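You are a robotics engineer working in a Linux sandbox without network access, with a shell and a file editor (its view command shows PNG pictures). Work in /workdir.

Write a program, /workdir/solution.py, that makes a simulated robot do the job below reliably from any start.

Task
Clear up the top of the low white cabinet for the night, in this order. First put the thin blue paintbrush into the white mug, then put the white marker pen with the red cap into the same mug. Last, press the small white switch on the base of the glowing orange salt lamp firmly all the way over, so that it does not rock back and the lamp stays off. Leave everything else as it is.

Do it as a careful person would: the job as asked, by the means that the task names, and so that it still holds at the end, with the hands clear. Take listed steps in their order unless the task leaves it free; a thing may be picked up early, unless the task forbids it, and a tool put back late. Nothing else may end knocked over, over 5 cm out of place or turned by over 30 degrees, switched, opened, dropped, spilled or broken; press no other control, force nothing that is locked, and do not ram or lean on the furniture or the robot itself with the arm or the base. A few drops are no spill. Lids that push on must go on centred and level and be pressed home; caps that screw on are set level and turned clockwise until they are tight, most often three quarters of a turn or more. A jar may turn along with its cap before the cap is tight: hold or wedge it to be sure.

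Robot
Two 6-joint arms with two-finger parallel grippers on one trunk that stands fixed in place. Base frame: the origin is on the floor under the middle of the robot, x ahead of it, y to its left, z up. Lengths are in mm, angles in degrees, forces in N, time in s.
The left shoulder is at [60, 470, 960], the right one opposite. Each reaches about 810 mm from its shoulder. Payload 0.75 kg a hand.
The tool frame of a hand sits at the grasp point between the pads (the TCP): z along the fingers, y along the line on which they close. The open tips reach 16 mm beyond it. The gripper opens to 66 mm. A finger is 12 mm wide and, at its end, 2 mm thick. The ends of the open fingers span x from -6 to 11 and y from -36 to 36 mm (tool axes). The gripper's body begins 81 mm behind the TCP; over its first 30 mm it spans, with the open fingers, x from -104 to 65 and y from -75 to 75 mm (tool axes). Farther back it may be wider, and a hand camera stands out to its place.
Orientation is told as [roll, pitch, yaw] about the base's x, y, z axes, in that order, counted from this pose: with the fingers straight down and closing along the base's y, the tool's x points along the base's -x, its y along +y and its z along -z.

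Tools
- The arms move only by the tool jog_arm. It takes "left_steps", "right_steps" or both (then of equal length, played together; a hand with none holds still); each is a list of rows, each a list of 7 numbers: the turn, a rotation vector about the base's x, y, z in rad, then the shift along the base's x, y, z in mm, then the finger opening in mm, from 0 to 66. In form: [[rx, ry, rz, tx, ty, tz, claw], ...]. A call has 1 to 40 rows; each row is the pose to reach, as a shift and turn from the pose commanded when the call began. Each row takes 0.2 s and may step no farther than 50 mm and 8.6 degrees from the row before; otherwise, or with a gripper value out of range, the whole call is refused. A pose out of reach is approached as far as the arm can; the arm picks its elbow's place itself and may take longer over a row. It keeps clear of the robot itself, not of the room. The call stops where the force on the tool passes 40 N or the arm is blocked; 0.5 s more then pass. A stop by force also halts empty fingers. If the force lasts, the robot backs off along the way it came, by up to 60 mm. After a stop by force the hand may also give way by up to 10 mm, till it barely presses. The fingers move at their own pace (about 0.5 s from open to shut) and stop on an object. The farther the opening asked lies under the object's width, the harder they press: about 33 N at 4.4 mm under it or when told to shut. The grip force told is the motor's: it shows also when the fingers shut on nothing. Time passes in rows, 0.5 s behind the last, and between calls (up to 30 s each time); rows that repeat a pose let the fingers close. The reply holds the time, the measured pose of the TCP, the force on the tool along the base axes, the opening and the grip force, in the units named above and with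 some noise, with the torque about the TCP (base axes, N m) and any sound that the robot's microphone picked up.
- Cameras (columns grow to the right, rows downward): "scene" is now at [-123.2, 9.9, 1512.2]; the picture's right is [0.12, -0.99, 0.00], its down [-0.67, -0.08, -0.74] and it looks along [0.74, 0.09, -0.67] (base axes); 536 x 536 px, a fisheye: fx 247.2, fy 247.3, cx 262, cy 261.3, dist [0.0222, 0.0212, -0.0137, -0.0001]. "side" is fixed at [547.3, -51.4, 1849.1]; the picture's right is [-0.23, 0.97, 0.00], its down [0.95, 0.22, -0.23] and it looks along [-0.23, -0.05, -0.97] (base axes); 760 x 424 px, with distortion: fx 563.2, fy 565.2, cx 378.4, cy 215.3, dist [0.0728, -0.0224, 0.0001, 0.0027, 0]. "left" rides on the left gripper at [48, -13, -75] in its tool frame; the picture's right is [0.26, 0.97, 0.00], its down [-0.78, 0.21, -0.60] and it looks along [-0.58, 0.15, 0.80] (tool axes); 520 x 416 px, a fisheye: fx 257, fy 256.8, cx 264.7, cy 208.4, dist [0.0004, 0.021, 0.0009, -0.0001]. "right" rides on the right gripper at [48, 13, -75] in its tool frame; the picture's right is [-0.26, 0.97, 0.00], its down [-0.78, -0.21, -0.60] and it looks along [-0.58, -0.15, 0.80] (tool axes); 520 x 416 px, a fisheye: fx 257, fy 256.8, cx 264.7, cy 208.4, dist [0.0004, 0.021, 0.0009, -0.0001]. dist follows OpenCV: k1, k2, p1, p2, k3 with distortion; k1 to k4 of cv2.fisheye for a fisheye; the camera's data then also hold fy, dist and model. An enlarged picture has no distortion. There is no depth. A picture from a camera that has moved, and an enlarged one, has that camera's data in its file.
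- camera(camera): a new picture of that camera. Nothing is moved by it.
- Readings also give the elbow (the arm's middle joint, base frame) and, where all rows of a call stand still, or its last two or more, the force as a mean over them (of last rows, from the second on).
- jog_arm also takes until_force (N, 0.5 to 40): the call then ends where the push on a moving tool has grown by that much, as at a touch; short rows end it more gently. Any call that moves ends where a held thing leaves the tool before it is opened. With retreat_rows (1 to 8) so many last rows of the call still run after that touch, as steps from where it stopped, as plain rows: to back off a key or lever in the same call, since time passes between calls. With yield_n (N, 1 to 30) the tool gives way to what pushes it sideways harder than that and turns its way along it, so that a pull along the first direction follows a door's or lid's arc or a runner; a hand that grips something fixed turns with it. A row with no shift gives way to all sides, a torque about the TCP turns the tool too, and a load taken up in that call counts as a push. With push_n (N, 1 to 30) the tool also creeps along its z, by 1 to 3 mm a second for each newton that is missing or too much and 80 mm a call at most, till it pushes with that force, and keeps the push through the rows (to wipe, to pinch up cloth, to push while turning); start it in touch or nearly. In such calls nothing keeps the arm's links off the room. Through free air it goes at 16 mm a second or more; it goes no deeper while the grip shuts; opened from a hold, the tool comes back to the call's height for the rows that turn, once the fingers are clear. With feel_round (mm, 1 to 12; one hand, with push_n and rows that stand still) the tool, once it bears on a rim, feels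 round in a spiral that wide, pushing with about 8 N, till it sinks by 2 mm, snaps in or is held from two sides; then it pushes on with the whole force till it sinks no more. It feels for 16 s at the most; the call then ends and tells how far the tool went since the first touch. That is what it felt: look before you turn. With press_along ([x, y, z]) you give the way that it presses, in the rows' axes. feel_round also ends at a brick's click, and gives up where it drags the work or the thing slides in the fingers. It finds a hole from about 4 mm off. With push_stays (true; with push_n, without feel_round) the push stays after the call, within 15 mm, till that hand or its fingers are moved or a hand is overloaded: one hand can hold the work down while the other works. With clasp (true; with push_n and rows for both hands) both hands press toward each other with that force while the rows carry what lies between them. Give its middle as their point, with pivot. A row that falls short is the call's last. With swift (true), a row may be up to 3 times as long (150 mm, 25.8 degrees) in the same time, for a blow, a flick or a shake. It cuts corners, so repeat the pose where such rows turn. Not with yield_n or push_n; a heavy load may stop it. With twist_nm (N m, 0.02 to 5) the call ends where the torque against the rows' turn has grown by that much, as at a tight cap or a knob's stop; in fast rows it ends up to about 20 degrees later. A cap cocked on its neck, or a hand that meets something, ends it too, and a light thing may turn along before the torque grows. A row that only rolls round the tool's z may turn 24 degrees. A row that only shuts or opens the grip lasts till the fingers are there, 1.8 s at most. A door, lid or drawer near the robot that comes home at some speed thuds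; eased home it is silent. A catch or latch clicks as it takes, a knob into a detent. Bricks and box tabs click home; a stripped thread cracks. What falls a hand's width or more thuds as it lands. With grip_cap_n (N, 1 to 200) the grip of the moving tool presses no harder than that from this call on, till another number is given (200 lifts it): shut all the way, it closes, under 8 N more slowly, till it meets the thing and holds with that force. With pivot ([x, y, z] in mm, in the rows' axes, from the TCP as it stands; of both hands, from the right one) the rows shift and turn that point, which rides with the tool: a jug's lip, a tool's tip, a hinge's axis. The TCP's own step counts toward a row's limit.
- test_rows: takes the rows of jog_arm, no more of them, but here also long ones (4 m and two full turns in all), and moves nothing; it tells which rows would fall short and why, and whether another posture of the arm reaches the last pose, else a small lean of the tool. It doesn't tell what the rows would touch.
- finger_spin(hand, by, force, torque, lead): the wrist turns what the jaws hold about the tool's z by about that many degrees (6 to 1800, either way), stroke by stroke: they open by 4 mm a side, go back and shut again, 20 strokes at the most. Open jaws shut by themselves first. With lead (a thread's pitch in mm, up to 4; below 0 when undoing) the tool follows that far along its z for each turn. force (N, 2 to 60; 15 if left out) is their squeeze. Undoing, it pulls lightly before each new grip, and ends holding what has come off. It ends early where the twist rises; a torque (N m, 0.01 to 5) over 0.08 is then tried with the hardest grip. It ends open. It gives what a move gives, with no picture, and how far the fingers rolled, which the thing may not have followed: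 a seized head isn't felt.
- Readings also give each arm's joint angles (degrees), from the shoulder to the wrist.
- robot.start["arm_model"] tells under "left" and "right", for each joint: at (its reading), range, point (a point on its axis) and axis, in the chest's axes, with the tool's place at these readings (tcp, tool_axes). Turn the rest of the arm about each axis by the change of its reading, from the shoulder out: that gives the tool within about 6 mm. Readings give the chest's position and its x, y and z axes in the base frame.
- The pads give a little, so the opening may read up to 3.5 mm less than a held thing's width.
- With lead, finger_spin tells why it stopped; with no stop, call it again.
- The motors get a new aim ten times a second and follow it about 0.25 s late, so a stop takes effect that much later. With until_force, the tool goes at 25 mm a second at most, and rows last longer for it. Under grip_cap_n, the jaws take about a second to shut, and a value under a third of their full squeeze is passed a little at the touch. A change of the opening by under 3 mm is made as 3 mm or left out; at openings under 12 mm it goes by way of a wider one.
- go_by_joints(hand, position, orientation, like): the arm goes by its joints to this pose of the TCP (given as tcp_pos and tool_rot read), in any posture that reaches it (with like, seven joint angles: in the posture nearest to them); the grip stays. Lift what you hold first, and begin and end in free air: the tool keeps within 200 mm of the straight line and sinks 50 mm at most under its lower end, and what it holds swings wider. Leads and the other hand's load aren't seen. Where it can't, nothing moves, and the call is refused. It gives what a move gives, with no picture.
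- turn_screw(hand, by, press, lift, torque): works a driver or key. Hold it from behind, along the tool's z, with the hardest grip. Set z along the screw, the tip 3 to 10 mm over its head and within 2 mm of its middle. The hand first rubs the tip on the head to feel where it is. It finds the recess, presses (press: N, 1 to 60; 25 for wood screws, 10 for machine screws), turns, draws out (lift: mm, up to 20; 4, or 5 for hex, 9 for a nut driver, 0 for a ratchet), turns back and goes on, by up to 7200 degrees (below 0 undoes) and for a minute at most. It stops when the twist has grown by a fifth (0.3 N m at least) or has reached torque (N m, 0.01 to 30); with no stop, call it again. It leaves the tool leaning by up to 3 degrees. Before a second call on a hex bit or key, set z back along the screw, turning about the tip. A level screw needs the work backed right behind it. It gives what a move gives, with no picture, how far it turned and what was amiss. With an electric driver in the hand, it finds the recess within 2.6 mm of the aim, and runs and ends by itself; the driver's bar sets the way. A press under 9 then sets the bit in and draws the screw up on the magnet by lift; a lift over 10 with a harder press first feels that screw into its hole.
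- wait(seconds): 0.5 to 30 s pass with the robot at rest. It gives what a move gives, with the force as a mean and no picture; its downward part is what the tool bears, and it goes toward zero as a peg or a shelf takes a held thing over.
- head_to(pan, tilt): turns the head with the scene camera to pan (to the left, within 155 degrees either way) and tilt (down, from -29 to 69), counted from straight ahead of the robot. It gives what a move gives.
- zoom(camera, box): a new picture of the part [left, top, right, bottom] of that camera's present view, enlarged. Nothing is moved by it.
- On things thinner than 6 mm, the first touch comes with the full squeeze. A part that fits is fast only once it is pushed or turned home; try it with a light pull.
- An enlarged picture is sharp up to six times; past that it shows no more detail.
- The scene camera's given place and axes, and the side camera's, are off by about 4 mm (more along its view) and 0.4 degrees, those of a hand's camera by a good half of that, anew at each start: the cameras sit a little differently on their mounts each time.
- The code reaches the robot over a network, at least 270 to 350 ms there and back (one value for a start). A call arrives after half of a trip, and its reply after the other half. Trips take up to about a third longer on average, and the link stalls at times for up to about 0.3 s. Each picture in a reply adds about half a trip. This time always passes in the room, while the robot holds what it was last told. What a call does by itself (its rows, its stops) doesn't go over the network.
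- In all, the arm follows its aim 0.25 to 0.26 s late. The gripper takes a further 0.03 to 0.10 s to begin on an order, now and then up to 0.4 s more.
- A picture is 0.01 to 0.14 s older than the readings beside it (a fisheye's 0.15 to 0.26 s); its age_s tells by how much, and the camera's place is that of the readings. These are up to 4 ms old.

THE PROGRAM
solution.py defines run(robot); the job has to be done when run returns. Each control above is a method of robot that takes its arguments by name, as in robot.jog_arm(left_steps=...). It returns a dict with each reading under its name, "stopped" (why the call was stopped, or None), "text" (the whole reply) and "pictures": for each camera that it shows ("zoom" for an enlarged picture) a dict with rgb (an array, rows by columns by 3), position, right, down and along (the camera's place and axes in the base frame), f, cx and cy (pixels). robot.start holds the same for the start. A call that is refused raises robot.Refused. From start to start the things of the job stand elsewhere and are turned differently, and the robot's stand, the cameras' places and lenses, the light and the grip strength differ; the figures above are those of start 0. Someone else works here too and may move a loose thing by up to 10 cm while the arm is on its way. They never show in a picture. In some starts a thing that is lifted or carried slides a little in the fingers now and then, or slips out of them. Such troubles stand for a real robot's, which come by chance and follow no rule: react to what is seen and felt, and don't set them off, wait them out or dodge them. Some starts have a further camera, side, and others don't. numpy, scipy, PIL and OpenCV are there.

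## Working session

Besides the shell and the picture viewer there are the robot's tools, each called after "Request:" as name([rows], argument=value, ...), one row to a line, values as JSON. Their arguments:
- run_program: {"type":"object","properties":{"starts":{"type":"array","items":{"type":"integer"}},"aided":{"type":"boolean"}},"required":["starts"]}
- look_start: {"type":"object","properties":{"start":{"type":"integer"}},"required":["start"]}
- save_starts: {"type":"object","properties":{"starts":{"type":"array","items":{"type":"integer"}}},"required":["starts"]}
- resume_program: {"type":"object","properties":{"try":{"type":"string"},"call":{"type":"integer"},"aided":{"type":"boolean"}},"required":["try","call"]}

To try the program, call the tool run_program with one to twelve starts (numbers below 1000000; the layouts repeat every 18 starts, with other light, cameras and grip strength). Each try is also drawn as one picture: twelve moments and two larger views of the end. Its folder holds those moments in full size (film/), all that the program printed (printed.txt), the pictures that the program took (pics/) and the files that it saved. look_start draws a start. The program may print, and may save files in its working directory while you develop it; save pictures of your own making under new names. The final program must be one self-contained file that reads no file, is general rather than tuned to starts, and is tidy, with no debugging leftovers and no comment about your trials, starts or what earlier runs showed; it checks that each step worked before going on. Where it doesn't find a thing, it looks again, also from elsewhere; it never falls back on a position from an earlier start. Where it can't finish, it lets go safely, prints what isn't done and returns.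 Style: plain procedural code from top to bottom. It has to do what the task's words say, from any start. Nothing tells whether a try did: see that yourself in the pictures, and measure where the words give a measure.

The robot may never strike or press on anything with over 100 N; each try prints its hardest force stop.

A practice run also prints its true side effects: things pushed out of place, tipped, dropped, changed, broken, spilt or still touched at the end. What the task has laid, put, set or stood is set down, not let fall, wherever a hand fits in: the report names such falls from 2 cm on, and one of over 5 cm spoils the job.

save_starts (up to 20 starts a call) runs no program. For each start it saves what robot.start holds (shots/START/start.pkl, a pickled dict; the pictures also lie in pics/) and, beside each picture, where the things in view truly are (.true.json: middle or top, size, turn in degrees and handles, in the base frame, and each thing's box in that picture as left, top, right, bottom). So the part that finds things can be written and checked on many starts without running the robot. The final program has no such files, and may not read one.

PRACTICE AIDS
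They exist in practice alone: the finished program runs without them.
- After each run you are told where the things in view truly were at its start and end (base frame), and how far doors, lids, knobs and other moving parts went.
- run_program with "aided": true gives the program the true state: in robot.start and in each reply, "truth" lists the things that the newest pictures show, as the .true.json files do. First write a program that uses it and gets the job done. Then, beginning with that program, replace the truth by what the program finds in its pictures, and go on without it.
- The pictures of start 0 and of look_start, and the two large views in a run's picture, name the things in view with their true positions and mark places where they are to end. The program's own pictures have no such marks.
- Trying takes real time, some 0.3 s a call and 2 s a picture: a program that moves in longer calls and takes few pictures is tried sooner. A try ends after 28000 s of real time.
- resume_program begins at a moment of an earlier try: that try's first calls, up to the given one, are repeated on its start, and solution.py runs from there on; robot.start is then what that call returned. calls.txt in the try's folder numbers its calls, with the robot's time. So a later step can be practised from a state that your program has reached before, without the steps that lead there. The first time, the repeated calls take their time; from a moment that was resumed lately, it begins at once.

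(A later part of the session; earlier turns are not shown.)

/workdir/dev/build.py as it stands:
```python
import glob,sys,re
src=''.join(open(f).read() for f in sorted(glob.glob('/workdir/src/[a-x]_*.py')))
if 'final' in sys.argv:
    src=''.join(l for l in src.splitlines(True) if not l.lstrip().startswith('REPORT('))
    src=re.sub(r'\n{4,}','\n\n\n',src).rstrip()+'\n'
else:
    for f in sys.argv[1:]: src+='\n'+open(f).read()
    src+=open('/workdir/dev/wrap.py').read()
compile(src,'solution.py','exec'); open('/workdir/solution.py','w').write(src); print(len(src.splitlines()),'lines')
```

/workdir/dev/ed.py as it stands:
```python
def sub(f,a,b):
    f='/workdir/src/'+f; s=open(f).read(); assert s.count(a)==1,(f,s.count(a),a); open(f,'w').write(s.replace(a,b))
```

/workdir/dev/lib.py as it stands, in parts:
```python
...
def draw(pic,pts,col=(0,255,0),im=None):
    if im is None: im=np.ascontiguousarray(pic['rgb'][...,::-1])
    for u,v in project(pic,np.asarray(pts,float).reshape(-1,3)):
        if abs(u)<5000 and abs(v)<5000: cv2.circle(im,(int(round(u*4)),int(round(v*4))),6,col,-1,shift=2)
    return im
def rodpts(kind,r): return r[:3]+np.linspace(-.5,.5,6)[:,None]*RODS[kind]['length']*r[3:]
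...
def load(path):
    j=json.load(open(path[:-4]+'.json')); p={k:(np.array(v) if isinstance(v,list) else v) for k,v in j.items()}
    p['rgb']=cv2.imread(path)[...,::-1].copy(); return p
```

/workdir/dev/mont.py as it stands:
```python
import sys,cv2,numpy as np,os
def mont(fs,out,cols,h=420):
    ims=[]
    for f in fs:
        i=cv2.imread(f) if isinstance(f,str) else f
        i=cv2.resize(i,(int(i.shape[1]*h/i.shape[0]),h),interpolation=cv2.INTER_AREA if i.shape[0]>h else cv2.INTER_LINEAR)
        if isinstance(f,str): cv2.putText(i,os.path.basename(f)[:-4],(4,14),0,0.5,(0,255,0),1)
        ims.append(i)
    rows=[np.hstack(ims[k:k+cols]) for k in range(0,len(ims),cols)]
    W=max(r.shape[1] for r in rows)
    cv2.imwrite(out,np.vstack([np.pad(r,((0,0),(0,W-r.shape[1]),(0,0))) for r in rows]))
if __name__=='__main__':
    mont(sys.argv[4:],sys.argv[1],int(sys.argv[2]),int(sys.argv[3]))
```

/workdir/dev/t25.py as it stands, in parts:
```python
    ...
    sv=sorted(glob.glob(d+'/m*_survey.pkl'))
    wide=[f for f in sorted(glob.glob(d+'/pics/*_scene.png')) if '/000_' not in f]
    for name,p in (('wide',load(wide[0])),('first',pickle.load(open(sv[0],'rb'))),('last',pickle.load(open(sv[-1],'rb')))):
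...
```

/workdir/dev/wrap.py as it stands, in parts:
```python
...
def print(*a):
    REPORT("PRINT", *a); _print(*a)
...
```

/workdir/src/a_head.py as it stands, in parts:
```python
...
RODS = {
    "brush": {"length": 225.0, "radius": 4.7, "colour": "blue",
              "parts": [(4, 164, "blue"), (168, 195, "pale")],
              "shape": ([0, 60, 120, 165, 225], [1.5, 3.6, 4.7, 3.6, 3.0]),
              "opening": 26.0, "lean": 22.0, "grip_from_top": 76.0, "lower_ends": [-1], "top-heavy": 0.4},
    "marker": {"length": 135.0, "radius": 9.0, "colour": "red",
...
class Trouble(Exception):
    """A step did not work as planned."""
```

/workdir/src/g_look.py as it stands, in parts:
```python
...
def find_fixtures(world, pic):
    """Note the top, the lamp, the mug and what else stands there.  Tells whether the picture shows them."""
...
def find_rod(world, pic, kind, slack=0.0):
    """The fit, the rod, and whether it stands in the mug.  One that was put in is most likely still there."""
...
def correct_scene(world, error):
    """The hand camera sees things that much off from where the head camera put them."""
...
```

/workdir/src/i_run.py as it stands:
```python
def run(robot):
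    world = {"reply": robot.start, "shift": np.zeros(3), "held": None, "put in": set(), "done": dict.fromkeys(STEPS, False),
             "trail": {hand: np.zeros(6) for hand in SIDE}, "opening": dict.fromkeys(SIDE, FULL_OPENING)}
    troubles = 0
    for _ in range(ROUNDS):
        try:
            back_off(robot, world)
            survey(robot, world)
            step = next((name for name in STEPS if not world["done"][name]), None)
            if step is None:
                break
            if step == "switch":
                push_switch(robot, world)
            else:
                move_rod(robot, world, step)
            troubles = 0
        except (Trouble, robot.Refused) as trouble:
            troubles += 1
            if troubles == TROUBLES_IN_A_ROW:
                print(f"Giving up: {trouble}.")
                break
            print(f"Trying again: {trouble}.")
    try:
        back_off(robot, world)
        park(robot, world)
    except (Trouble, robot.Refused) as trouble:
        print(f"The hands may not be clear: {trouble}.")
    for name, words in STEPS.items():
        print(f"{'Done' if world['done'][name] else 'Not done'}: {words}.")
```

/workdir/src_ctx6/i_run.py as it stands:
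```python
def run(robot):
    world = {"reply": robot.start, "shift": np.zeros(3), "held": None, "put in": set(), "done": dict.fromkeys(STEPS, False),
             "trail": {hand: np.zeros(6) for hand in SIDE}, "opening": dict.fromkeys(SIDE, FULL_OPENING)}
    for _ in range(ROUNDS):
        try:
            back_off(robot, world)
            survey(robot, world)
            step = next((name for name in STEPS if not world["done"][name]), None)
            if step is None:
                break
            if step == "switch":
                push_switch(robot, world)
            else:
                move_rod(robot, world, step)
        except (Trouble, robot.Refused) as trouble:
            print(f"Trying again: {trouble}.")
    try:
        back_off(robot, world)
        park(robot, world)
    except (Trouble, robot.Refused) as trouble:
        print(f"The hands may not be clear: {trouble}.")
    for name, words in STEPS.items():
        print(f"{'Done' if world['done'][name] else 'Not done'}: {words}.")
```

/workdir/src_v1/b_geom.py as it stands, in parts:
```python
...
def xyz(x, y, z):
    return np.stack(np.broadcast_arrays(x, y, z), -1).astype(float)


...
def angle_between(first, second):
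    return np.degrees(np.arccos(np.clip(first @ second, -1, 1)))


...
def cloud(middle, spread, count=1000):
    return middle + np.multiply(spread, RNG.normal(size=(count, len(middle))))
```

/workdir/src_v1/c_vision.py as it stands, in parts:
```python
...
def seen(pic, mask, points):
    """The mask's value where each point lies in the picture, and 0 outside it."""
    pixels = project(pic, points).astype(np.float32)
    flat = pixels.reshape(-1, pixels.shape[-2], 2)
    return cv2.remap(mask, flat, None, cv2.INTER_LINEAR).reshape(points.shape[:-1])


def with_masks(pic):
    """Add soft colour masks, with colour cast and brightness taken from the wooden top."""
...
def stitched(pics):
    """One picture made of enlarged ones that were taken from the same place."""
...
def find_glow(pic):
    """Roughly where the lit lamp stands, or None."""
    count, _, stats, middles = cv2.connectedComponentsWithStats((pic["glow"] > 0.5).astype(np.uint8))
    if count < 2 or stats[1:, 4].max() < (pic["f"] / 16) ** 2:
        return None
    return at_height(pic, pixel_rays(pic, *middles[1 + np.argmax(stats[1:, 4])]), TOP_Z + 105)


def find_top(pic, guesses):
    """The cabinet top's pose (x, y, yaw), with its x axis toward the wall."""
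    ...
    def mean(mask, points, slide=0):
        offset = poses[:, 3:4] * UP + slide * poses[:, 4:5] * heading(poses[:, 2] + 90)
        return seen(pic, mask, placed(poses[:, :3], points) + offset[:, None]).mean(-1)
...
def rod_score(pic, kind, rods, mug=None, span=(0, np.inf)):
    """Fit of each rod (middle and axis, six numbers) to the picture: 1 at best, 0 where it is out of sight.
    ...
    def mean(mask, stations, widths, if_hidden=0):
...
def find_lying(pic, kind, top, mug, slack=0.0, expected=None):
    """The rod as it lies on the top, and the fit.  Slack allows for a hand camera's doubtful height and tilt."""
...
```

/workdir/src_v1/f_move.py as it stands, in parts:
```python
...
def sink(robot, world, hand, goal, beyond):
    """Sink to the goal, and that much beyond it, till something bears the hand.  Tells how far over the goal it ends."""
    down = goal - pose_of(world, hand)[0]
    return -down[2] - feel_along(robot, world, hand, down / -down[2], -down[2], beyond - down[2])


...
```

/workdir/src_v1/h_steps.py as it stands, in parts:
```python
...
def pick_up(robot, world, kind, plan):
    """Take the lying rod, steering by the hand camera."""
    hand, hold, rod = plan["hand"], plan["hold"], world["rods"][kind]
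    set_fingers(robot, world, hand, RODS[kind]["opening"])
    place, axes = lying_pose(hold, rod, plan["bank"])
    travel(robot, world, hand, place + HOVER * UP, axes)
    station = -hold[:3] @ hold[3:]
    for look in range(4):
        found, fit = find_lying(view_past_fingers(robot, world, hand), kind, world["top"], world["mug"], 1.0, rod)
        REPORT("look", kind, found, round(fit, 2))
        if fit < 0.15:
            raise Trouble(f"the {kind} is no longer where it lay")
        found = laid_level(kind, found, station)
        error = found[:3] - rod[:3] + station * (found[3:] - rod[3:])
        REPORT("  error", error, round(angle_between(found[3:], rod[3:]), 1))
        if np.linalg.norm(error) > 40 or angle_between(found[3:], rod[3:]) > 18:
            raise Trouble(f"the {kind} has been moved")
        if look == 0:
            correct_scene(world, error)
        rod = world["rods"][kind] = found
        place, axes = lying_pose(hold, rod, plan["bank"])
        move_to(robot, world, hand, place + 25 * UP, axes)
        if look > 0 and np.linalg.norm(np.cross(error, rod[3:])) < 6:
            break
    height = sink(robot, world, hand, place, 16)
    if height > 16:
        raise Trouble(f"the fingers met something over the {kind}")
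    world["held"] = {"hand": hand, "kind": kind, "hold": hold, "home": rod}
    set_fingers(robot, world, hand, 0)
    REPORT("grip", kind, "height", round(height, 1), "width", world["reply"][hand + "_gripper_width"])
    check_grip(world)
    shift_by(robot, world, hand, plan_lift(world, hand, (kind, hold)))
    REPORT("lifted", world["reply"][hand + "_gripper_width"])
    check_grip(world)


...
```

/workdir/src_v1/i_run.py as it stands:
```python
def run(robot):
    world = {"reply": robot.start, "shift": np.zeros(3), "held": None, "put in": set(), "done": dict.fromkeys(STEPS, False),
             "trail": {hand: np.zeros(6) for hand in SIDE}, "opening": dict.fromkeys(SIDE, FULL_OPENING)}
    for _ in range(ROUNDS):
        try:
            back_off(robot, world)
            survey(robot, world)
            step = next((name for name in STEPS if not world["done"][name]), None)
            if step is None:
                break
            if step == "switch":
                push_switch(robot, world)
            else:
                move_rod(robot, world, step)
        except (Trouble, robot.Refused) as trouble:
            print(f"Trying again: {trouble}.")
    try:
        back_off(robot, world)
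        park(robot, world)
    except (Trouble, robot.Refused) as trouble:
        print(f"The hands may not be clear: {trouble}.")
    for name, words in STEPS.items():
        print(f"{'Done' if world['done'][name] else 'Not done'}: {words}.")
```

```bash
cd /workdir && python3 - <<'EOF'
import sys; sys.path.insert(0,'dev')
from ed import sub
sub('h_steps.py','''    station = -hold[:3] @ hold[3:]
    for look in range(4):
        found, fit = find_lying''','''    station, drift = -hold[:3] @ hold[3:], np.zeros(3)
    for look in range(4):
        found, fit = find_lying''')
sub('h_steps.py','''        if np.linalg.norm(error) > 40 or angle_between(found[3:], rod[3:]) > 18:
            raise Trouble(f"the {kind} has been moved")
        if look == 0:
            correct_scene(world, error)
        rod = world["rods"][kind] = found
        place, axes''','''        rod, drift = found, drift + error
        if np.linalg.norm(drift) > 40 or angle_between(rod[3:], world["rods"][kind][3:]) > 18:
            raise Trouble(f"the {kind} has been moved")
        place, axes''')
sub('h_steps.py','''            break
    height = sink(robot, world, hand, place, 16)
    if height > 16:
        raise Trouble(f"the fingers met something over the {kind}")''','''            break
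    correct_scene(world, drift)
    height = sink(robot, world, hand, place, 16)
    if height > 16:
        raise Trouble(f"the fingers met something over the {kind}")''')
sub('i_run.py','''            troubles += 1
''','''            troubles += 1
            world["shift"] = np.zeros(3)
''')
EOF
sed -n 1,34p src/h_steps.py; grep -n 'world\["rods"\]' src/*.py
```

```text
# ---------------------------------------------------------------- the steps

def pick_up(robot, world, kind, plan):
    """Take the lying rod, steering by the hand camera."""
    hand, hold, rod = plan["hand"], plan["hold"], world["rods"][kind]
    set_fingers(robot, world, hand, RODS[kind]["opening"])
    place, axes = lying_pose(hold, rod, plan["bank"])
    travel(robot, world, hand, place + HOVER * UP, axes)
    station, drift = -hold[:3] @ hold[3:], np.zeros(3)
    for look in range(4):
        found, fit = find_lying(view_past_fingers(robot, world, hand), kind, world["top"], world["mug"], 1.0, rod)
        REPORT("look", kind, found, round(fit, 2))
        if fit < 0.15:
            raise Trouble(f"the {kind} is no longer where it lay")
        found = laid_level(kind, found, station)
        error = found[:3] - rod[:3] + station * (found[3:] - rod[3:])
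        REPORT("  error", error, round(angle_between(found[3:], rod[3:]), 1))
        rod, drift = found, drift + error
        if np.linalg.norm(drift) > 40 or angle_between(rod[3:], world["rods"][kind][3:]) > 18:
            raise Trouble(f"the {kind} has been moved")
        place, axes = lying_pose(hold, rod, plan["bank"])
        move_to(robot, world, hand, place + 25 * UP, axes)
        if look > 0 and np.linalg.norm(np.cross(error, rod[3:])) < 6:
            break
    correct_scene(world, drift)
    height = sink(robot, world, hand, place, 16)
    if height > 16:
        raise Trouble(f"the fingers met something over the {kind}")
    world["held"] = {"hand": hand, "kind": kind, "hold": hold, "home": rod}
    set_fingers(robot, world, hand, 0)
    REPORT("grip", kind, "height", round(height, 1), "width", world["reply"][hand + "_gripper_width"])
    check_grip(world)
    shift_by(robot, world, hand, plan_lift(world, hand, (kind, hold)))
    REPORT("lifted", world["reply"][hand + "_gripper_width"])
src/e_plan.py:13:    for kind, rod in world["rods"].items():
src/e_plan.py:126:        return -(grip_risk(tilt, bank) + lying_risk(world, things, hand, kind, hold, world["rods"][kind], bank)
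src/e_plan.py:143:    vacated = segment_distances(strip, *rod_points(kind, world["rods"][kind], 2)[:, None])[..., 0] < 25
src/e_plan.py:160:                 + lying_risk(world, things, hand, kind, hold, world["rods"][kind], bank)
src/e_plan.py:195:                  for hand in SIDE if reach(hand, world["rods"][kind]) < 760 for flip in (-1, 1) for taker_flip in (-1, 1)]
src/g_look.py:110:    world["rods"] = {}
src/g_look.py:113:        world["rods"][kind], world["done"][kind] = (rod, in_mug) if fit > 0.3 else search_from_above(robot, world, kind)
src/g_look.py:114:    REPORT(MARK("survey", pic, np.vstack([world["mug"]] + [rod_points(k, r, 8) for k, r in world["rods"].items()]), world["mug"] + 37 * heading(np.arange(0, 360, 30))))
src/g_look.py:122:    for place in [*fixtures, *world["rods"].values()]:
src/h_steps.py:5:    hand, hold, rod = plan["hand"], plan["hold"], world["rods"][kind]
src/h_steps.py:19:        if np.linalg.norm(drift) > 40 or angle_between(rod[3:], world["rods"][kind][3:]) > 18:
src/h_steps.py:64:    world["held"], world["rods"][kind] = None, rod
src/h_steps.py:95:                world["rods"][other][:3] += mug - world["mug"]
src/h_steps.py:127:            world["rods"][kind] = carried(held["hold"], *pose_of(world, hand))
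```

```bash
cd /workdir && python3 dev/build.py final && python3 dev/lint.py && cp solution.py final_v2.py && diff final_v1.py final_v2.py
```

```text
1264 lines
undefined set()
'left' 'ij' 'down' 'along' 'dist' 'pale match' 'xyz' 'stopped' 'force' 'zoom' 'pan' 
longest [124, 124, 124, 124, 124, 124, 124, 124, 123, 122, 122, 122, 121, 121, 121, 121, 121, 120, 120, 120, 120, 120, 119, 119, 118, 117, 117, 117, 117, 117]
44c44
< RELAY_RISK, MOST_RISK, ROUNDS = 0.3, 3.0, 24
---
> RELAY_RISK, MOST_RISK, ROUNDS, TROUBLES_IN_A_ROW = 0.3, 3.0, 24, 8
621a622
>     """The risk of a way into the mug.  A top-heavy rod should lean over the top, not over its edge."""
626a628
>     overhang = ramp(edge_room(world["top"], world["mug"] + 150 * heading(way[..., 0])), 50, -50)
631c633
<             + risk((MUG_INNER - RODS[kind]["radius"] - stray) / 6))
---
>             + risk((MUG_INNER - RODS[kind]["radius"] - stray) / 6) + 0.6 * RODS[kind]["top-heavy"] * overhang)
1022a1025
>     world["done"] = dict.fromkeys(STEPS, False)
1056c1059
<     station = -hold[:3] @ hold[3:]
---
>     station, drift = -hold[:3] @ hold[3:], np.zeros(3)
1063c1066,1067
<         if np.linalg.norm(error) > 40 or angle_between(found[3:], rod[3:]) > 18:
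---
>         rod, drift = found, drift + error
>         if np.linalg.norm(drift) > 40 or angle_between(rod[3:], world["rods"][kind][3:]) > 18:
1065,1067d1068
<         if look == 0:
<             correct_scene(world, error)
<         rod = world["rods"][kind] = found
1071a1073
>     correct_scene(world, drift)
1235a1238
>     troubles = 0
1246a1250
>             troubles = 0
1247a1252,1256
>             troubles += 1
>             world["shift"] = np.zeros(3)
>             if troubles == TROUBLES_IN_A_ROW:
>                 print(f"Giving up: {trouble}.")
>                 break
```

Request:
run_program(starts=[145,146,147,148,149,150,151,152,153,154,155,156])

```text
start 145: the program ran to its end; ended at 316 s after 192 calls; force stops 1, the hardest at 40 N; side effects: none; picture: runs/032_start145/film.png
truly, at the start (base frame, mm): art brush middle [468.0, 324.0, 745.0], turned -105.0 degrees; mug middle [593.0, -187.0, 787.0], turned 147.0 degrees; marker pen middle [524.0, -43.0, 749.0], turned 99.0 degrees; lamp switch middle [570.0, 25.0, 764.0], slid to 5.0 (shut -5.0, open 5.0); salt lamp middle [639.0, 20.0, 840.0], turned 90.0 degrees; lid middle [740.0, -260.0, 950.0], turned 90.0 degrees
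truly, at the end (base frame, mm): art brush middle [636.0, -214.0, 839.0], turned -33.0 degrees; mug middle [593.0, -187.0, 787.0], turned 148.0 degrees; marker pen middle [616.0, -217.0, 814.0], turned 166.0 degrees; lamp switch middle [570.0, 15.0, 764.0], slid to -5.0 (shut -5.0, open 5.0)
truly, parts that move: lamp switch slides from -5 (shut) to 5 (open) mm: 5 at the start, -5 to 5 on the way, -5 at the end; left cabinet door turns from 0 (shut) to 105 (open) degrees: 0 at the start, 0 to 0 on the way, 0 at the end; right cabinet door turns from 0 (shut) to 105 (open) degrees: 0 at the start, 0 to 0 on the way, 0 at the end; spray bottle trigger turns from 0 (shut) to 20 (open) degrees: -0 at the start, -0 to -0 on the way, -0 at the end
Done: put the paintbrush into the mug.
Done: put the marker into the mug.
Done: switch the lamp off.

start 146: the program ran to its end; ended at 336 s after 201 calls; force stops 1, the hardest at 40 N; side effects: none; picture: runs/032_start146/film.png
truly, at the start (base frame, mm): art brush middle [611.0, 215.0, 745.0], turned 83.0 degrees; mug middle [597.0, -214.0, 787.0], turned 74.0 degrees; marker pen middle [514.0, -98.0, 749.0], turned -10.0 degrees; lamp switch middle [570.0, 25.0, 764.0], slid to 5.0 (shut -5.0, open 5.0)
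truly, at the end (base frame, mm): art brush middle [626.0, -231.0, 840.0], turned 7.0 degrees; mug middle [597.0, -214.0, 787.0], turned 74.0 degrees; marker pen middle [595.0, -218.0, 814.0], turned 72.0 degrees; lamp switch middle [570.0, 15.0, 764.0], slid to -5.0 (shut -5.0, open 5.0)
truly, parts that move: lamp switch slides from -5 (shut) to 5 (open) mm: 5 at the start, -5 to 5 on the way, -5 at the end; left cabinet door turns from 0 (shut) to 105 (open) degrees: 0 at the start, 0 to 0 on the way, 0 at the end; right cabinet door turns from 0 (shut) to 105 (open) degrees: 0 at the start, 0 to 0 on the way, 0 at the end
Trying again: the brush has been moved.
Done: put the paintbrush into the mug.
Done: put the marker into the mug.
Done: switch the lamp off.

start 147: the program ran to its end; ended at 314 s after 189 calls; force stops 0; side effects: none; picture: runs/032_start147/film.png
truly, at the start (base frame, mm): art brush middle [324.0, 152.0, 745.0], turned 97.0 degrees; mug middle [344.0, -378.0, 787.0], turned -156.0 degrees; marker pen middle [381.0, -214.0, 749.0], turned 17.0 degrees; lamp switch middle [420.0, -25.0, 764.0], slid to 5.0 (shut -5.0, open 5.0); lid middle [590.0, -310.0, 950.0], turned 90.0 degrees; salt lamp middle [489.0, -30.0, 840.0], turned 90.0 degrees; spray bottle middle [570.0, -430.0, 875.0], turned 150.0 degrees; water bottle middle [590.0, -310.0, 846.0], turned 90.0 degrees; salt lamp cord middle [593.0, 159.0, 755.0]
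truly, at the end (base frame, mm): art brush middle [368.0, -339.0, 839.0], turned 76.0 degrees; mug middle [344.0, -378.0, 787.0], turned -156.0 degrees; marker pen middle [372.0, -386.0, 813.0], turned -91.0 degrees; lamp switch middle [420.0, -39.0, 764.0], slid to -5.0 (shut -5.0, open 5.0); spray bottle trigger middle [602.0, -448.0, 965.0], turned to -0.0 degrees (shut 0.0, open 20.0); lid middle [590.0, -310.0, 950.0], turned 90.0 degrees; spray bottle middle [570.0, -430.0, 875.0], turned 150.0 degrees
truly, parts that move: lamp switch slides from -5 (shut) to 5 (open) mm: 5 at the start, -5 to 5 on the way, -5 at the end; left cabinet door turns from 0 (shut) to 105 (open) degrees: 0 at the start, 0 to 0 on the way, 0 at the end; right cabinet door turns from 0 (shut) to 105 (open) degrees: 0 at the start, 0 to 0 on the way, 0 at the end; spray bottle trigger turns from 0 (shut) to 20 (open) degrees: -0 at the start, -0 to -0 on the way, -0 at the end
Done: put the paintbrush into the mug.
Done: put the marker into the mug.
Done: switch the lamp off.

start 148: the program ran to its end; ended at 318 s after 198 calls; force stops 2, the hardest at 40 N; side effects: none; picture: runs/032_start148/film.png
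truly, at the start (base frame, mm): art brush middle [484.0, 288.0, 745.0], turned 14.0 degrees; mug middle [434.0, -326.0, 787.0], turned -20.0 degrees; marker pen middle [475.0, -98.0, 749.0], turned 176.0 degrees; lamp switch middle [520.0, 25.0, 764.0], slid to 5.0 (shut -5.0, open 5.0); salt lamp middle [589.0, 20.0, 840.0], turned 90.0 degrees; lid middle [690.0, -260.0, 950.0], turned 90.0 degrees; water bottle middle [690.0, -260.0, 846.0], turned 90.0 degrees
truly, at the end (base frame, mm): art brush middle [421.0, -287.0, 840.0], turned 95.0 degrees; mug middle [434.0, -326.0, 787.0], turned -20.0 degrees; marker pen middle [411.0, -328.0, 814.0], turned 101.0 degrees; lamp switch middle [520.0, 15.0, 764.0], slid to -5.0 (shut -5.0, open 5.0)
truly, parts that move: lamp switch slides from -5 (shut) to 5 (open) mm: 5 at the start, -5 to 5 on the way, -5 at the end; left cabinet door turns from 0 (shut) to 105 (open) degrees: 0 at the start, 0 to 0 on the way, 0 at the end; right cabinet door turns from 0 (shut) to 105 (open) degrees: 0 at the start, 0 to 0 on the way, 0 at the end
Done: put the paintbrush into the mug.
Done: put the marker into the mug.
Done: switch the lamp off.

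start 149: the program ran to its end; ended at 287 s after 187 calls; force stops 0; side effects: none; picture: runs/032_start149/film.png
truly, at the start (base frame, mm): art brush middle [513.0, 300.0, 745.0], turned -93.0 degrees; mug middle [552.0, -398.0, 787.0], turned 129.0 degrees; marker pen middle [522.0, -222.0, 749.0], turned 108.0 degrees; lamp switch middle [570.0, 25.0, 764.0], slid to 5.0 (shut -5.0, open 5.0); lid middle [740.0, -260.0, 950.0], turned 90.0 degrees
truly, at the end (base frame, mm): art brush middle [594.0, -397.0, 840.0], turned 10.0 degrees; mug middle [552.0, -398.0, 787.0], turned 129.0 degrees; marker pen middle [580.0, -414.0, 812.0], turned 17.0 degrees; lamp switch middle [570.0, 15.0, 764.0], slid to -5.0 (shut -5.0, open 5.0)
truly, parts that move: lamp switch slides from -5 (shut) to 5 (open) mm: 5 at the start, -5 to 5 on the way, -5 at the end; left cabinet door turns from 0 (shut) to 105 (open) degrees: 0 at the start, 0 to 0 on the way, 0 at the end; right cabinet door turns from 0 (shut) to 105 (open) degrees: 0 at the start, 0 to 0 on the way, 0 at the end
Done: put the paintbrush into the mug.
Done: put the marker into the mug.
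Done: switch the lamp off.

start 150: the program ran to its end; ended at 298 s after 185 calls; force stops 0; side effects: none; picture: runs/032_start150/film.png
truly, at the start (base frame, mm): art brush middle [396.0, 272.0, 745.0], turned 71.0 degrees; mug middle [341.0, -430.0, 787.0], turned -159.0 degrees; marker pen middle [396.0, -188.0, 749.0], turned -145.0 degrees; lamp switch middle [420.0, -25.0, 764.0], slid to 5.0 (shut -5.0, open 5.0); salt lamp middle [489.0, -30.0, 840.0], turned 90.0 degrees; lid middle [590.0, -310.0, 950.0], turned 90.0 degrees; salt lamp cord middle [593.0, 159.0, 755.0]; salt lamp plug middle [688.0, 210.0, 860.0], turned -90.0 degrees; spray bottle trigger middle [602.0, -448.0, 965.0], turned to -0.0 degrees (shut 0.0, open 20.0); water bottle middle [590.0, -310.0, 846.0], turned 90.0 degrees
truly, at the end (base frame, mm): art brush middle [382.0, -400.0, 840.0], turned 35.0 degrees; mug middle [341.0, -430.0, 787.0], turned -159.0 degrees; marker pen middle [377.0, -421.0, 813.0], turned 35.0 degrees; lamp switch middle [420.0, -35.0, 764.0], slid to -5.0 (shut -5.0, open 5.0); spray bottle trigger middle [602.0, -448.0, 965.0], turned to -0.0 degrees (shut 0.0, open 20.0); lid middle [590.0, -310.0, 950.0], turned 90.0 degrees; spray bottle middle [570.0, -430.0, 875.0], turned 150.0 degrees
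truly, parts that move: lamp switch slides from -5 (shut) to 5 (open) mm: 5 at the start, -5 to 5 on the way, -5 at the end; spray bottle trigger turns from 0 (shut) to 20 (open) degrees: -0 at the start, -0 to -0 on the way, -0 at the end; left cabinet door turns from 0 (shut) to 105 (open) degrees: 0 at the start, 0 to 0 on the way, 0 at the end; right cabinet door turns from 0 (shut) to 105 (open) degrees: 0 at the start, 0 to 0 on the way, 0 at the end
Done: put the paintbrush into the mug.
Done: put the marker into the mug.
Done: switch the lamp off.

start 151: the program ran to its end; ended at 323 s after 204 calls; force stops 0; side effects: none; picture: runs/032_start151/film.png
truly, at the start (base frame, mm): art brush middle [417.0, 309.0, 745.0], turned -119.0 degrees; mug middle [434.0, -384.0, 787.0], turned -70.0 degrees; marker pen middle [428.0, -182.0, 749.0], turned -47.0 degrees; lamp switch middle [470.0, 25.0, 764.0], slid to 5.0 (shut -5.0, open 5.0); lid middle [640.0, -260.0, 950.0], turned 90.0 degrees; water bottle middle [640.0, -260.0, 846.0], turned 90.0 degrees; salt lamp middle [538.0, 20.0, 840.0], turned 90.0 degrees; spray bottle trigger middle [652.0, -398.0, 965.0], turned to -0.0 degrees (shut 0.0, open 20.0); spray bottle middle [620.0, -380.0, 875.0], turned 150.0 degrees
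truly, at the end (base frame, mm): art brush middle [458.0, -374.0, 839.0], turned -13.0 degrees; mug middle [433.0, -384.0, 787.0], turned -66.0 degrees; marker pen middle [420.0, -391.0, 814.0], turned 44.0 degrees; lamp switch middle [472.0, 8.0, 764.0], slid to -5.0 (shut -5.0, open 5.0)
truly, parts that move: lamp switch slides from -5 (shut) to 5 (open) mm: 5 at the start, -5 to 5 on the way, -5 at the end; spray bottle trigger turns from 0 (shut) to 20 (open) degrees: -0 at the start, -0 to -0 on the way, -0 at the end; left cabinet door turns from 0 (shut) to 105 (open) degrees: 0 at the start, 0 to 0 on the way, 0 at the end; right cabinet door turns from 0 (shut) to 105 (open) degrees: 0 at the start, 0 to 0 on the way, 0 at the end
Done: put the paintbrush into the mug.
Done: put the marker into the mug.
Done: switch the lamp off.

start 152: the program ran to its end; ended at 344 s after 203 calls; force stops 0; side effects: none; picture: runs/032_start152/film.png
truly, at the start (base frame, mm): art brush middle [545.0, 277.0, 745.0], turned -48.0 degrees; mug middle [609.0, -141.0, 787.0], turned 142.0 degrees; marker pen middle [476.0, -165.0, 749.0], turned 75.0 degrees; lamp switch middle [570.0, 25.0, 764.0], slid to 5.0 (shut -5.0, open 5.0); salt lamp middle [639.0, 20.0, 840.0], turned 90.0 degrees; lid middle [740.0, -260.0, 950.0], turned 90.0 degrees
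truly, at the end (base frame, mm): art brush middle [633.0, -184.0, 841.0], turned -57.0 degrees; mug middle [609.0, -141.0, 787.0], turned 142.0 degrees; marker pen middle [611.0, -152.0, 808.0], turned 37.0 degrees; lamp switch middle [570.0, 15.0, 764.0], slid to -5.0 (shut -5.0, open 5.0)
truly, parts that move: lamp switch slides from -5 (shut) to 5 (open) mm: 5 at the start, -5 to 5 on the way, -5 at the end; left cabinet door turns from 0 (shut) to 105 (open) degrees: 0 at the start, 0 to 0 on the way, 0 at the end; spray bottle trigger turns from 0 (shut) to 20 (open) degrees: -0 at the start, -0 to -0 on the way, -0 at the end; right cabinet door turns from 0 (shut) to 105 (open) degrees: 0 at the start, 0 to 0 on the way, 0 at the end
Trying again: the brush has been moved.
Done: put the paintbrush into the mug.
Done: put the marker into the mug.
Done: switch the lamp off.

start 153: the program ran to its end; ended at 306 s after 86 calls; force stops 0; side effects: none; picture: runs/032_start153/film.png
truly, at the start (base frame, mm): art brush middle [272.0, 185.0, 745.0], turned -28.0 degrees; mug middle [732.0, -167.0, 787.0], turned 106.0 degrees; marker pen middle [561.0, -1.0, 749.0], turned 39.0 degrees; lamp switch middle [456.0, 138.0, 764.0], slid to 5.0 (shut -5.0, open 5.0); salt lamp middle [508.0, 183.0, 840.0], turned 135.0 degrees; salt lamp plug middle [479.0, 494.0, 860.0], turned -45.0 degrees; salt lamp cord middle [449.0, 390.0, 755.0]
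truly, at the end (base frame, mm): art brush middle [272.0, 185.0, 745.0], turned -28.0 degrees; mug middle [732.0, -167.0, 787.0], turned 106.0 degrees; marker pen middle [561.0, -1.0, 749.0], turned 39.0 degrees; lamp switch middle [456.0, 138.0, 764.0], slid to 5.0 (shut -5.0, open 5.0); salt lamp plug middle [479.0, 494.0, 860.0], turned -45.0 degrees; salt lamp cord middle [449.0, 390.0, 755.0]
truly, parts that move: lamp switch slides from -5 (shut) to 5 (open) mm: 5 at the start, 5 to 5 on the way, 5 at the end; left cabinet door turns from 0 (shut) to 105 (open) degrees: 0 at the start, 0 to 0 on the way, 0 at the end
Trying again: the brush has been moved.
Trying again: the brush has been moved.
Trying again: the brush has been moved.
Trying again: the brush has been moved.
Trying again: the brush has been moved.
Trying again: the brush has been moved.
Trying again: the brush has been moved.
Giving up: the brush has been moved.
Not done: put the paintbrush into the mug.
Not done: put the marker into the mug.
Not done: switch the lamp off.

start 154: the program ran to its end; ended at 298 s after 190 calls; force stops 0; side effects: none; picture: runs/032_start154/film.png
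truly, at the start (base frame, mm): art brush middle [372.0, 278.0, 745.0], turned 145.0 degrees; mug middle [450.0, -219.0, 787.0], turned 37.0 degrees; marker pen middle [340.0, -141.0, 749.0], turned 91.0 degrees; lamp switch middle [420.0, -25.0, 764.0], slid to 5.0 (shut -5.0, open 5.0); salt lamp middle [489.0, -30.0, 840.0], turned 90.0 degrees; lid middle [590.0, -310.0, 950.0], turned 90.0 degrees; salt lamp cord middle [593.0, 159.0, 755.0]; water bottle middle [590.0, -310.0, 846.0], turned 90.0 degrees; salt lamp plug middle [688.0, 210.0, 860.0], turned -90.0 degrees; spray bottle trigger middle [602.0, -448.0, 965.0], turned to -0.0 degrees (shut 0.0, open 20.0); spray bottle middle [570.0, -430.0, 875.0], turned 150.0 degrees
truly, at the end (base frame, mm): art brush middle [458.0, -254.0, 840.0], turned -48.0 degrees; mug middle [450.0, -219.0, 787.0], turned 37.0 degrees; marker pen middle [455.0, -234.0, 813.0], turned -64.0 degrees; lamp switch middle [420.0, -38.0, 764.0], slid to -5.0 (shut -5.0, open 5.0); spray bottle trigger middle [602.0, -448.0, 965.0], turned to -0.0 degrees (shut 0.0, open 20.0); lid middle [590.0, -310.0, 950.0], turned 90.0 degrees; spray bottle middle [570.0, -430.0, 875.0], turned 150.0 degrees
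truly, parts that move: lamp switch slides from -5 (shut) to 5 (open) mm: 5 at the start, -5 to 5 on the way, -5 at the end; spray bottle trigger turns from 0 (shut) to 20 (open) degrees: -0 at the start, -0 to -0 on the way, -0 at the end; left cabinet door turns from 0 (shut) to 105 (open) degrees: 0 at the start, 0 to 0 on the way, 0 at the end; right cabinet door turns from 0 (shut) to 105 (open) degrees: 0 at the start, 0 to 0 on the way, 0 at the end
Done: put the paintbrush into the mug.
Done: put the marker into the mug.
Done: switch the lamp off.

start 155: the program ran to its end; ended at 313 s after 185 calls; force stops 0; side effects: none; picture: runs/032_start155/film.png
truly, at the start (base frame, mm): art brush middle [517.0, 309.0, 745.0], turned 146.0 degrees; mug middle [513.0, -391.0, 787.0], turned 170.0 degrees; marker pen middle [484.0, -130.0, 749.0], turned -106.0 degrees; lamp switch middle [570.0, 25.0, 764.0], slid to 5.0 (shut -5.0, open 5.0); salt lamp middle [639.0, 20.0, 840.0], turned 90.0 degrees
truly, at the end (base frame, mm): art brush middle [529.0, -361.0, 839.0], turned 89.0 degrees; mug middle [513.0, -391.0, 787.0], turned 171.0 degrees; marker pen middle [520.0, -394.0, 815.0], turned 56.0 degrees; lamp switch middle [570.0, 15.0, 764.0], slid to -5.0 (shut -5.0, open 5.0)
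truly, parts that move: lamp switch slides from -5 (shut) to 5 (open) mm: 5 at the start, -5 to 5 on the way, -5 at the end; left cabinet door turns from 0 (shut) to 105 (open) degrees: 0 at the start, 0 to 0 on the way, 0 at the end; right cabinet door turns from 0 (shut) to 105 (open) degrees: 0 at the start, 0 to 0 on the way, 0 at the end
Done: put the paintbrush into the mug.
Done: put the marker into the mug.
Done: switch the lamp off.

start 156: the program ran to its end; ended at 294 s after 178 calls; force stops 0; side effects: none; picture: runs/032_start156/film.png
truly, at the start (base frame, mm): art brush middle [383.0, 161.0, 745.0], turned 155.0 degrees; mug middle [384.0, -314.0, 787.0], turned -70.0 degrees; marker pen middle [404.0, -161.0, 749.0], turned -11.0 degrees; lamp switch middle [420.0, -25.0, 764.0], slid to 5.0 (shut -5.0, open 5.0); salt lamp middle [489.0, -30.0, 840.0], turned 90.0 degrees; lid middle [590.0, -310.0, 950.0], turned 90.0 degrees; water bottle middle [590.0, -310.0, 846.0], turned 90.0 degrees; salt lamp cord middle [593.0, 159.0, 755.0]; spray bottle middle [570.0, -430.0, 875.0], turned 150.0 degrees; salt lamp plug middle [688.0, 210.0, 860.0], turned -90.0 degrees
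truly, at the end (base frame, mm): art brush middle [385.0, -329.0, 840.0], turned -74.0 degrees; mug middle [384.0, -314.0, 787.0], turned -70.0 degrees; marker pen middle [396.0, -287.0, 814.0], turned -96.0 degrees; lamp switch middle [420.0, -41.0, 764.0], slid to -5.0 (shut -5.0, open 5.0); spray bottle trigger middle [602.0, -448.0, 965.0], turned to -0.0 degrees (shut 0.0, open 20.0); lid middle [590.0, -310.0, 950.0], turned 90.0 degrees; spray bottle middle [570.0, -430.0, 875.0], turned 150.0 degrees
truly, parts that move: lamp switch slides from -5 (shut) to 5 (open) mm: 5 at the start, -5 to 5 on the way, -5 at the end; left cabinet door turns from 0 (shut) to 105 (open) degrees: 0 at the start, 0 to 0 on the way, 0 at the end; right cabinet door turns from 0 (shut) to 105 (open) degrees: 0 at the start, 0 to 0 on the way, 0 at the end; spray bottle trigger turns from 0 (shut) to 20 (open) degrees: -0 at the start, -0 to -0 on the way, -0 at the end
Done: put the paintbrush into the mug.
Done: put the marker into the mug.
Done: switch the lamp off.
```

```bash
cd /workdir && ls runs/032_start153/pics/*.png | head -30; head -30 runs/032_start153/calls.txt; cd runs/032_start153/pics; python3 /workdir/dev/mont.py /tmp/m153.png 3 416 $(ls *_zoom.png | head -3) $(ls *_left.png *_right.png | grep -v ^000 | sort | head -3)
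```

```text
runs/032_start153/pics/000_left.png
runs/032_start153/pics/000_right.png
runs/032_start153/pics/000_scene.png
runs/032_start153/pics/000_side.png
runs/032_start153/pics/005_scene.png
runs/032_start153/pics/007_scene.png
runs/032_start153/pics/008_zoom.png
runs/032_start153/pics/009_zoom.png
runs/032_start153/pics/010_zoom.png
runs/032_start153/pics/016_left.png
runs/032_start153/pics/021_scene.png
runs/032_start153/pics/022_zoom.png
runs/032_start153/pics/023_zoom.png
runs/032_start153/pics/024_zoom.png
runs/032_start153/pics/030_left.png
runs/032_start153/pics/035_scene.png
runs/032_start153/pics/036_zoom.png
runs/032_start153/pics/037_zoom.png
runs/032_start153/pics/038_zoom.png
runs/032_start153/pics/043_left.png
runs/032_start153/pics/047_scene.png
runs/032_start153/pics/048_zoom.png
runs/032_start153/pics/049_zoom.png
runs/032_start153/pics/050_zoom.png
runs/032_start153/pics/056_left.png
runs/032_start153/pics/061_scene.png
runs/032_start153/pics/062_zoom.png
runs/032_start153/pics/063_zoom.png
runs/032_start153/pics/064_zoom.png
runs/032_start153/pics/070_left.png
1 3.6 s jog_arm
2 8.1 s jog_arm
3 9.6 s head_to
4 9.9 s camera
5 12.0 s head_to
6 12.3 s camera
7 12.9 s zoom
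8 13.4 s zoom
9 13.9 s zoom
10 27.6 s jog_arm
11 37.5 s jog_arm
12 39.8 s jog_arm
13 40.2 s camera
14 50.7 s jog_arm
15 53.0 s jog_arm
16 54.3 s head_to
17 54.7 s camera
18 55.2 s zoom
19 55.7 s zoom
20 56.2 s zoom
21 68.4 s jog_arm
22 78.1 s jog_arm
23 80.4 s jog_arm
24 80.8 s camera
25 91.3 s jog_arm
26 93.5 s jog_arm
27 94.9 s head_to
28 95.2 s camera
29 95.7 s zoom
30 96.2 s zoom
```

View /tmp/m153.png

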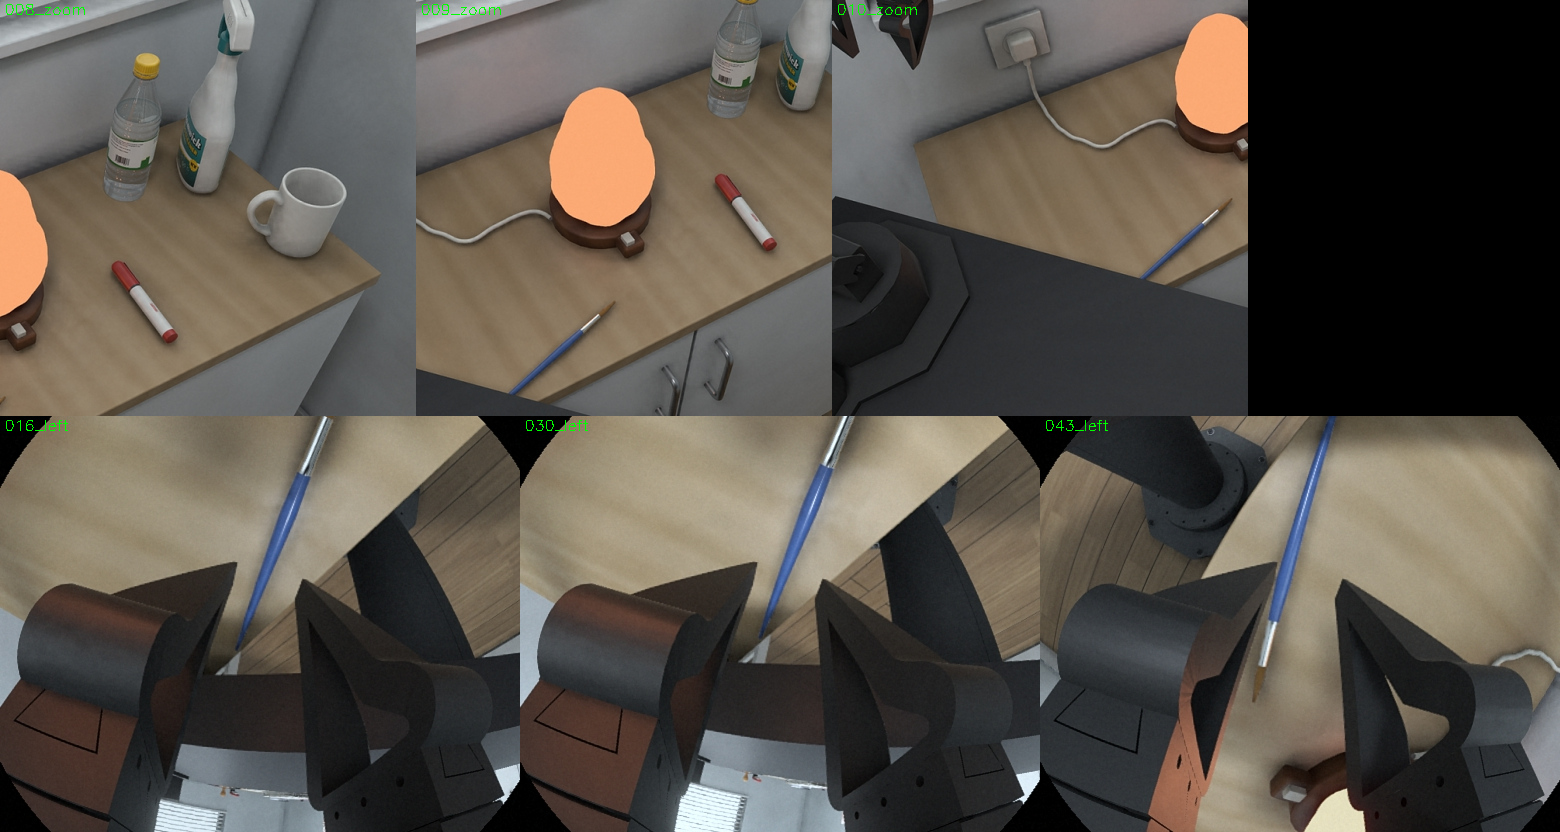

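```bash
cd /workdir && cat > dev/t28.py <<'EOF'
exec(open('/workdir/dev/lib.py').read())
np.set_printoptions(precision=2)
d='/workdir/runs/032_start153/pics/'
Z=sorted(glob.glob(d+'*_zoom.png')); Hs=[f for f in sorted(glob.glob(d+'*_left.png')) if '/000_' not in f]
print(json.load(open(Hs[0][:-4]+'.json')))
for k in range(3):
    pic=with_masks(stitched([load(f) for f in Z[3*k:3*k+3]]))
    lamp=find_glow(pic); top=find_top(pic,cloud(lamp*[1,1,0],[80,150,45],5000))
    w={'top':top,'lamp':lamp,'done':{},'put in':set(),'wide':pic,'rods':{}}
    assert find_fixtures(w,pic)
    print('tab',w['tab'],'mug',w['mug'])
    for kind in RODS: print(kind,find_rod(w,pic,kind))
    rod=find_rod(w,pic,'brush')[1]
    hp=with_masks(load(Hs[k])); f,fit=find_lying(hp,'brush',w['top'],w['mug'],1.0,rod); print('  hand',f,fit)
    cv2.imwrite('/tmp/s%d.png'%k,draw(pic,rodpts('brush',rod)))
    cv2.imwrite('/tmp/h%d.png'%k,draw(hp,rodpts('brush',f),(0,0,255),draw(hp,rodpts('brush',rod))))
EOF
python3 dev/t28.py
```

```text
{'position': [351.8, 154.3, 876.2], 'right': [-0.2351, -0.9673, -0.0951], 'down': [-0.6659, 0.089, 0.7408], 'along': [-0.7081, 0.2375, -0.665], 'f': 257.0, 'cx': 264.7, 'cy': 208.4, 'fy': 256.8, 'dist': [0.0004, 0.021, 0.0009, -0.0001], 'model': 'fisheye', 'age_s': 0.23}
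tab [470.82 127.32 225.79] mug [ 750.6  -198.31  835.  ]
brush (np.float64(0.5257212519645691), array([272.87, 182.73, 744.7 ,  -0.88,   0.47,   0.  ]), False)
marker (np.float64(0.747191309928894), array([572.53,  -9.43, 749.  ,   0.78,   0.62,   0.  ]), False)
  hand [271.77 182.14 743.11   0.87  -0.5    0.04] 0.9622786684675901
tab [471.07 127.1  226.19] mug [ 751.08 -197.71  835.  ]
brush (np.float64(0.5297845602035522), array([272.66, 182.67, 744.7 ,  -0.88,   0.47,   0.  ]), False)
marker (np.float64(0.7589852809906006), array([572.62,  -9.47, 749.  ,   0.78,   0.63,  -0.  ]), False)
  hand [269.27 183.86 741.34   0.87  -0.5    0.04] 0.9463553302755444
tab [470.84 127.13 226.16] mug [ 750.63 -198.4   835.  ]
brush (np.float64(0.5265944600105286), array([272.86, 182.78, 744.7 ,  -0.88,   0.47,   0.  ]), False)
marker (np.float64(0.753337562084198), array([572.67,  -9.75, 749.  ,   0.78,   0.63,  -0.  ]), False)
  hand [273.82 181.87 743.08   0.87  -0.5    0.01] 0.8693372203665297
```

```bash
cd /workdir && cat > dev/t29.py <<'EOF'
exec(open('/workdir/dev/lib.py').read())
np.set_printoptions(precision=2)
d='/workdir/runs/032_start153/pics/'
Z=sorted(glob.glob(d+'*_zoom.png'))
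raw=stitched([load(f) for f in Z[:3]]); pic=with_masks(raw)
true=np.array([272.8,182.7,744.7,.88,-.47,0]); rev=true*[1,1,1,-1,-1,1]
print('scores',rod_score(pic,'brush',np.array([true,rev])))
p=xyz(150,np.linspace(100,300,5),833)
for m in ('light','dark','pale','wood'): print(m,seen(pic,pic[m],p))
im=draw(pic,xyz(170,np.linspace(-600,600,60),833)); im=draw(pic,rodpts('brush',true),(0,0,255),im)
cv2.imwrite('/tmp/s0.png',im); print(im.shape)
EOF
python3 dev/t29.py; python3 dev/mont.py /tmp/m.png 1 700 /tmp/s0.png
```

```text
scores [0.15 0.52]
light [-0.59 -0.62 -0.66 -0.67 -0.68]
dark [0.   0.05 0.16 0.19 0.23]
pale [1.   0.95 0.84 0.81 0.77]
wood [0. 0. 0. 0. 0.]
(856, 1164, 3)
```

View /tmp/m.png

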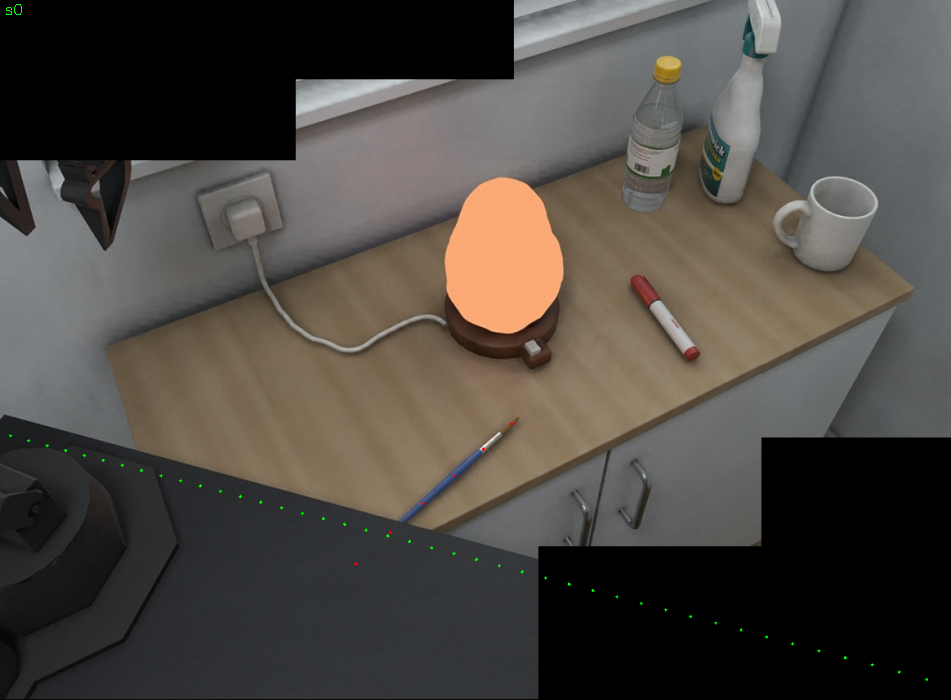

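```bash
cd /workdir && cat > dev/t30.py <<'EOF'
exec(open('/workdir/dev/lib.py').read())
def edge(p,z,ys):
    g=cv2.GaussianBlur(p['rgb'].astype(np.float32).mean(-1),(0,0),0.6); xs=np.arange(120,240,1.)
    v=np.log(seen(p,g,xyz(xs[None],np.array(ys)[:,None],z))+5).mean(0); dv=v[4:]-v[:-4]; k=np.argmax(dv); return xs[k+2],dv[k]
A=[];B=[]
for d in sorted(glob.glob('/workdir/runs/03[12]*')+glob.glob('/workdir/runs/02[0256]*')):
    s=[f for f in sorted(glob.glob(d+'/pics/*_scene.png')) if '/000_' not in f]
    a=edge(load(s[0]),833,np.linspace(-200,200,21)); A.append(a[0])
    if os.path.exists(d+'/pics/000_side.png'):
        p=load(d+'/pics/000_side.png'); b=edge(p,833,np.linspace(-200,200,21)); B.append((b[0],*p['position']))
print(np.percentile(A,[0,10,50,90,100])); B=np.array(B); print(np.percentile(B,[0,10,50,90,100],axis=0))
print(load(s[0])['position'])
EOF
python3 dev/t30.py
```

```text
[168.  174.1 180.  234.9 237. ]
[[ 126.   -69.7 -345.9 1702.7]
 [ 171.4  192.6 -232.7 1735.9]
 [ 205.   524.1  -37.5 1808.8]
 [ 225.8  643.8  224.4 1875.5]
 [ 237.   729.1  331.8 2106.9]]
[-127.4   -0.1 1503.9]
```

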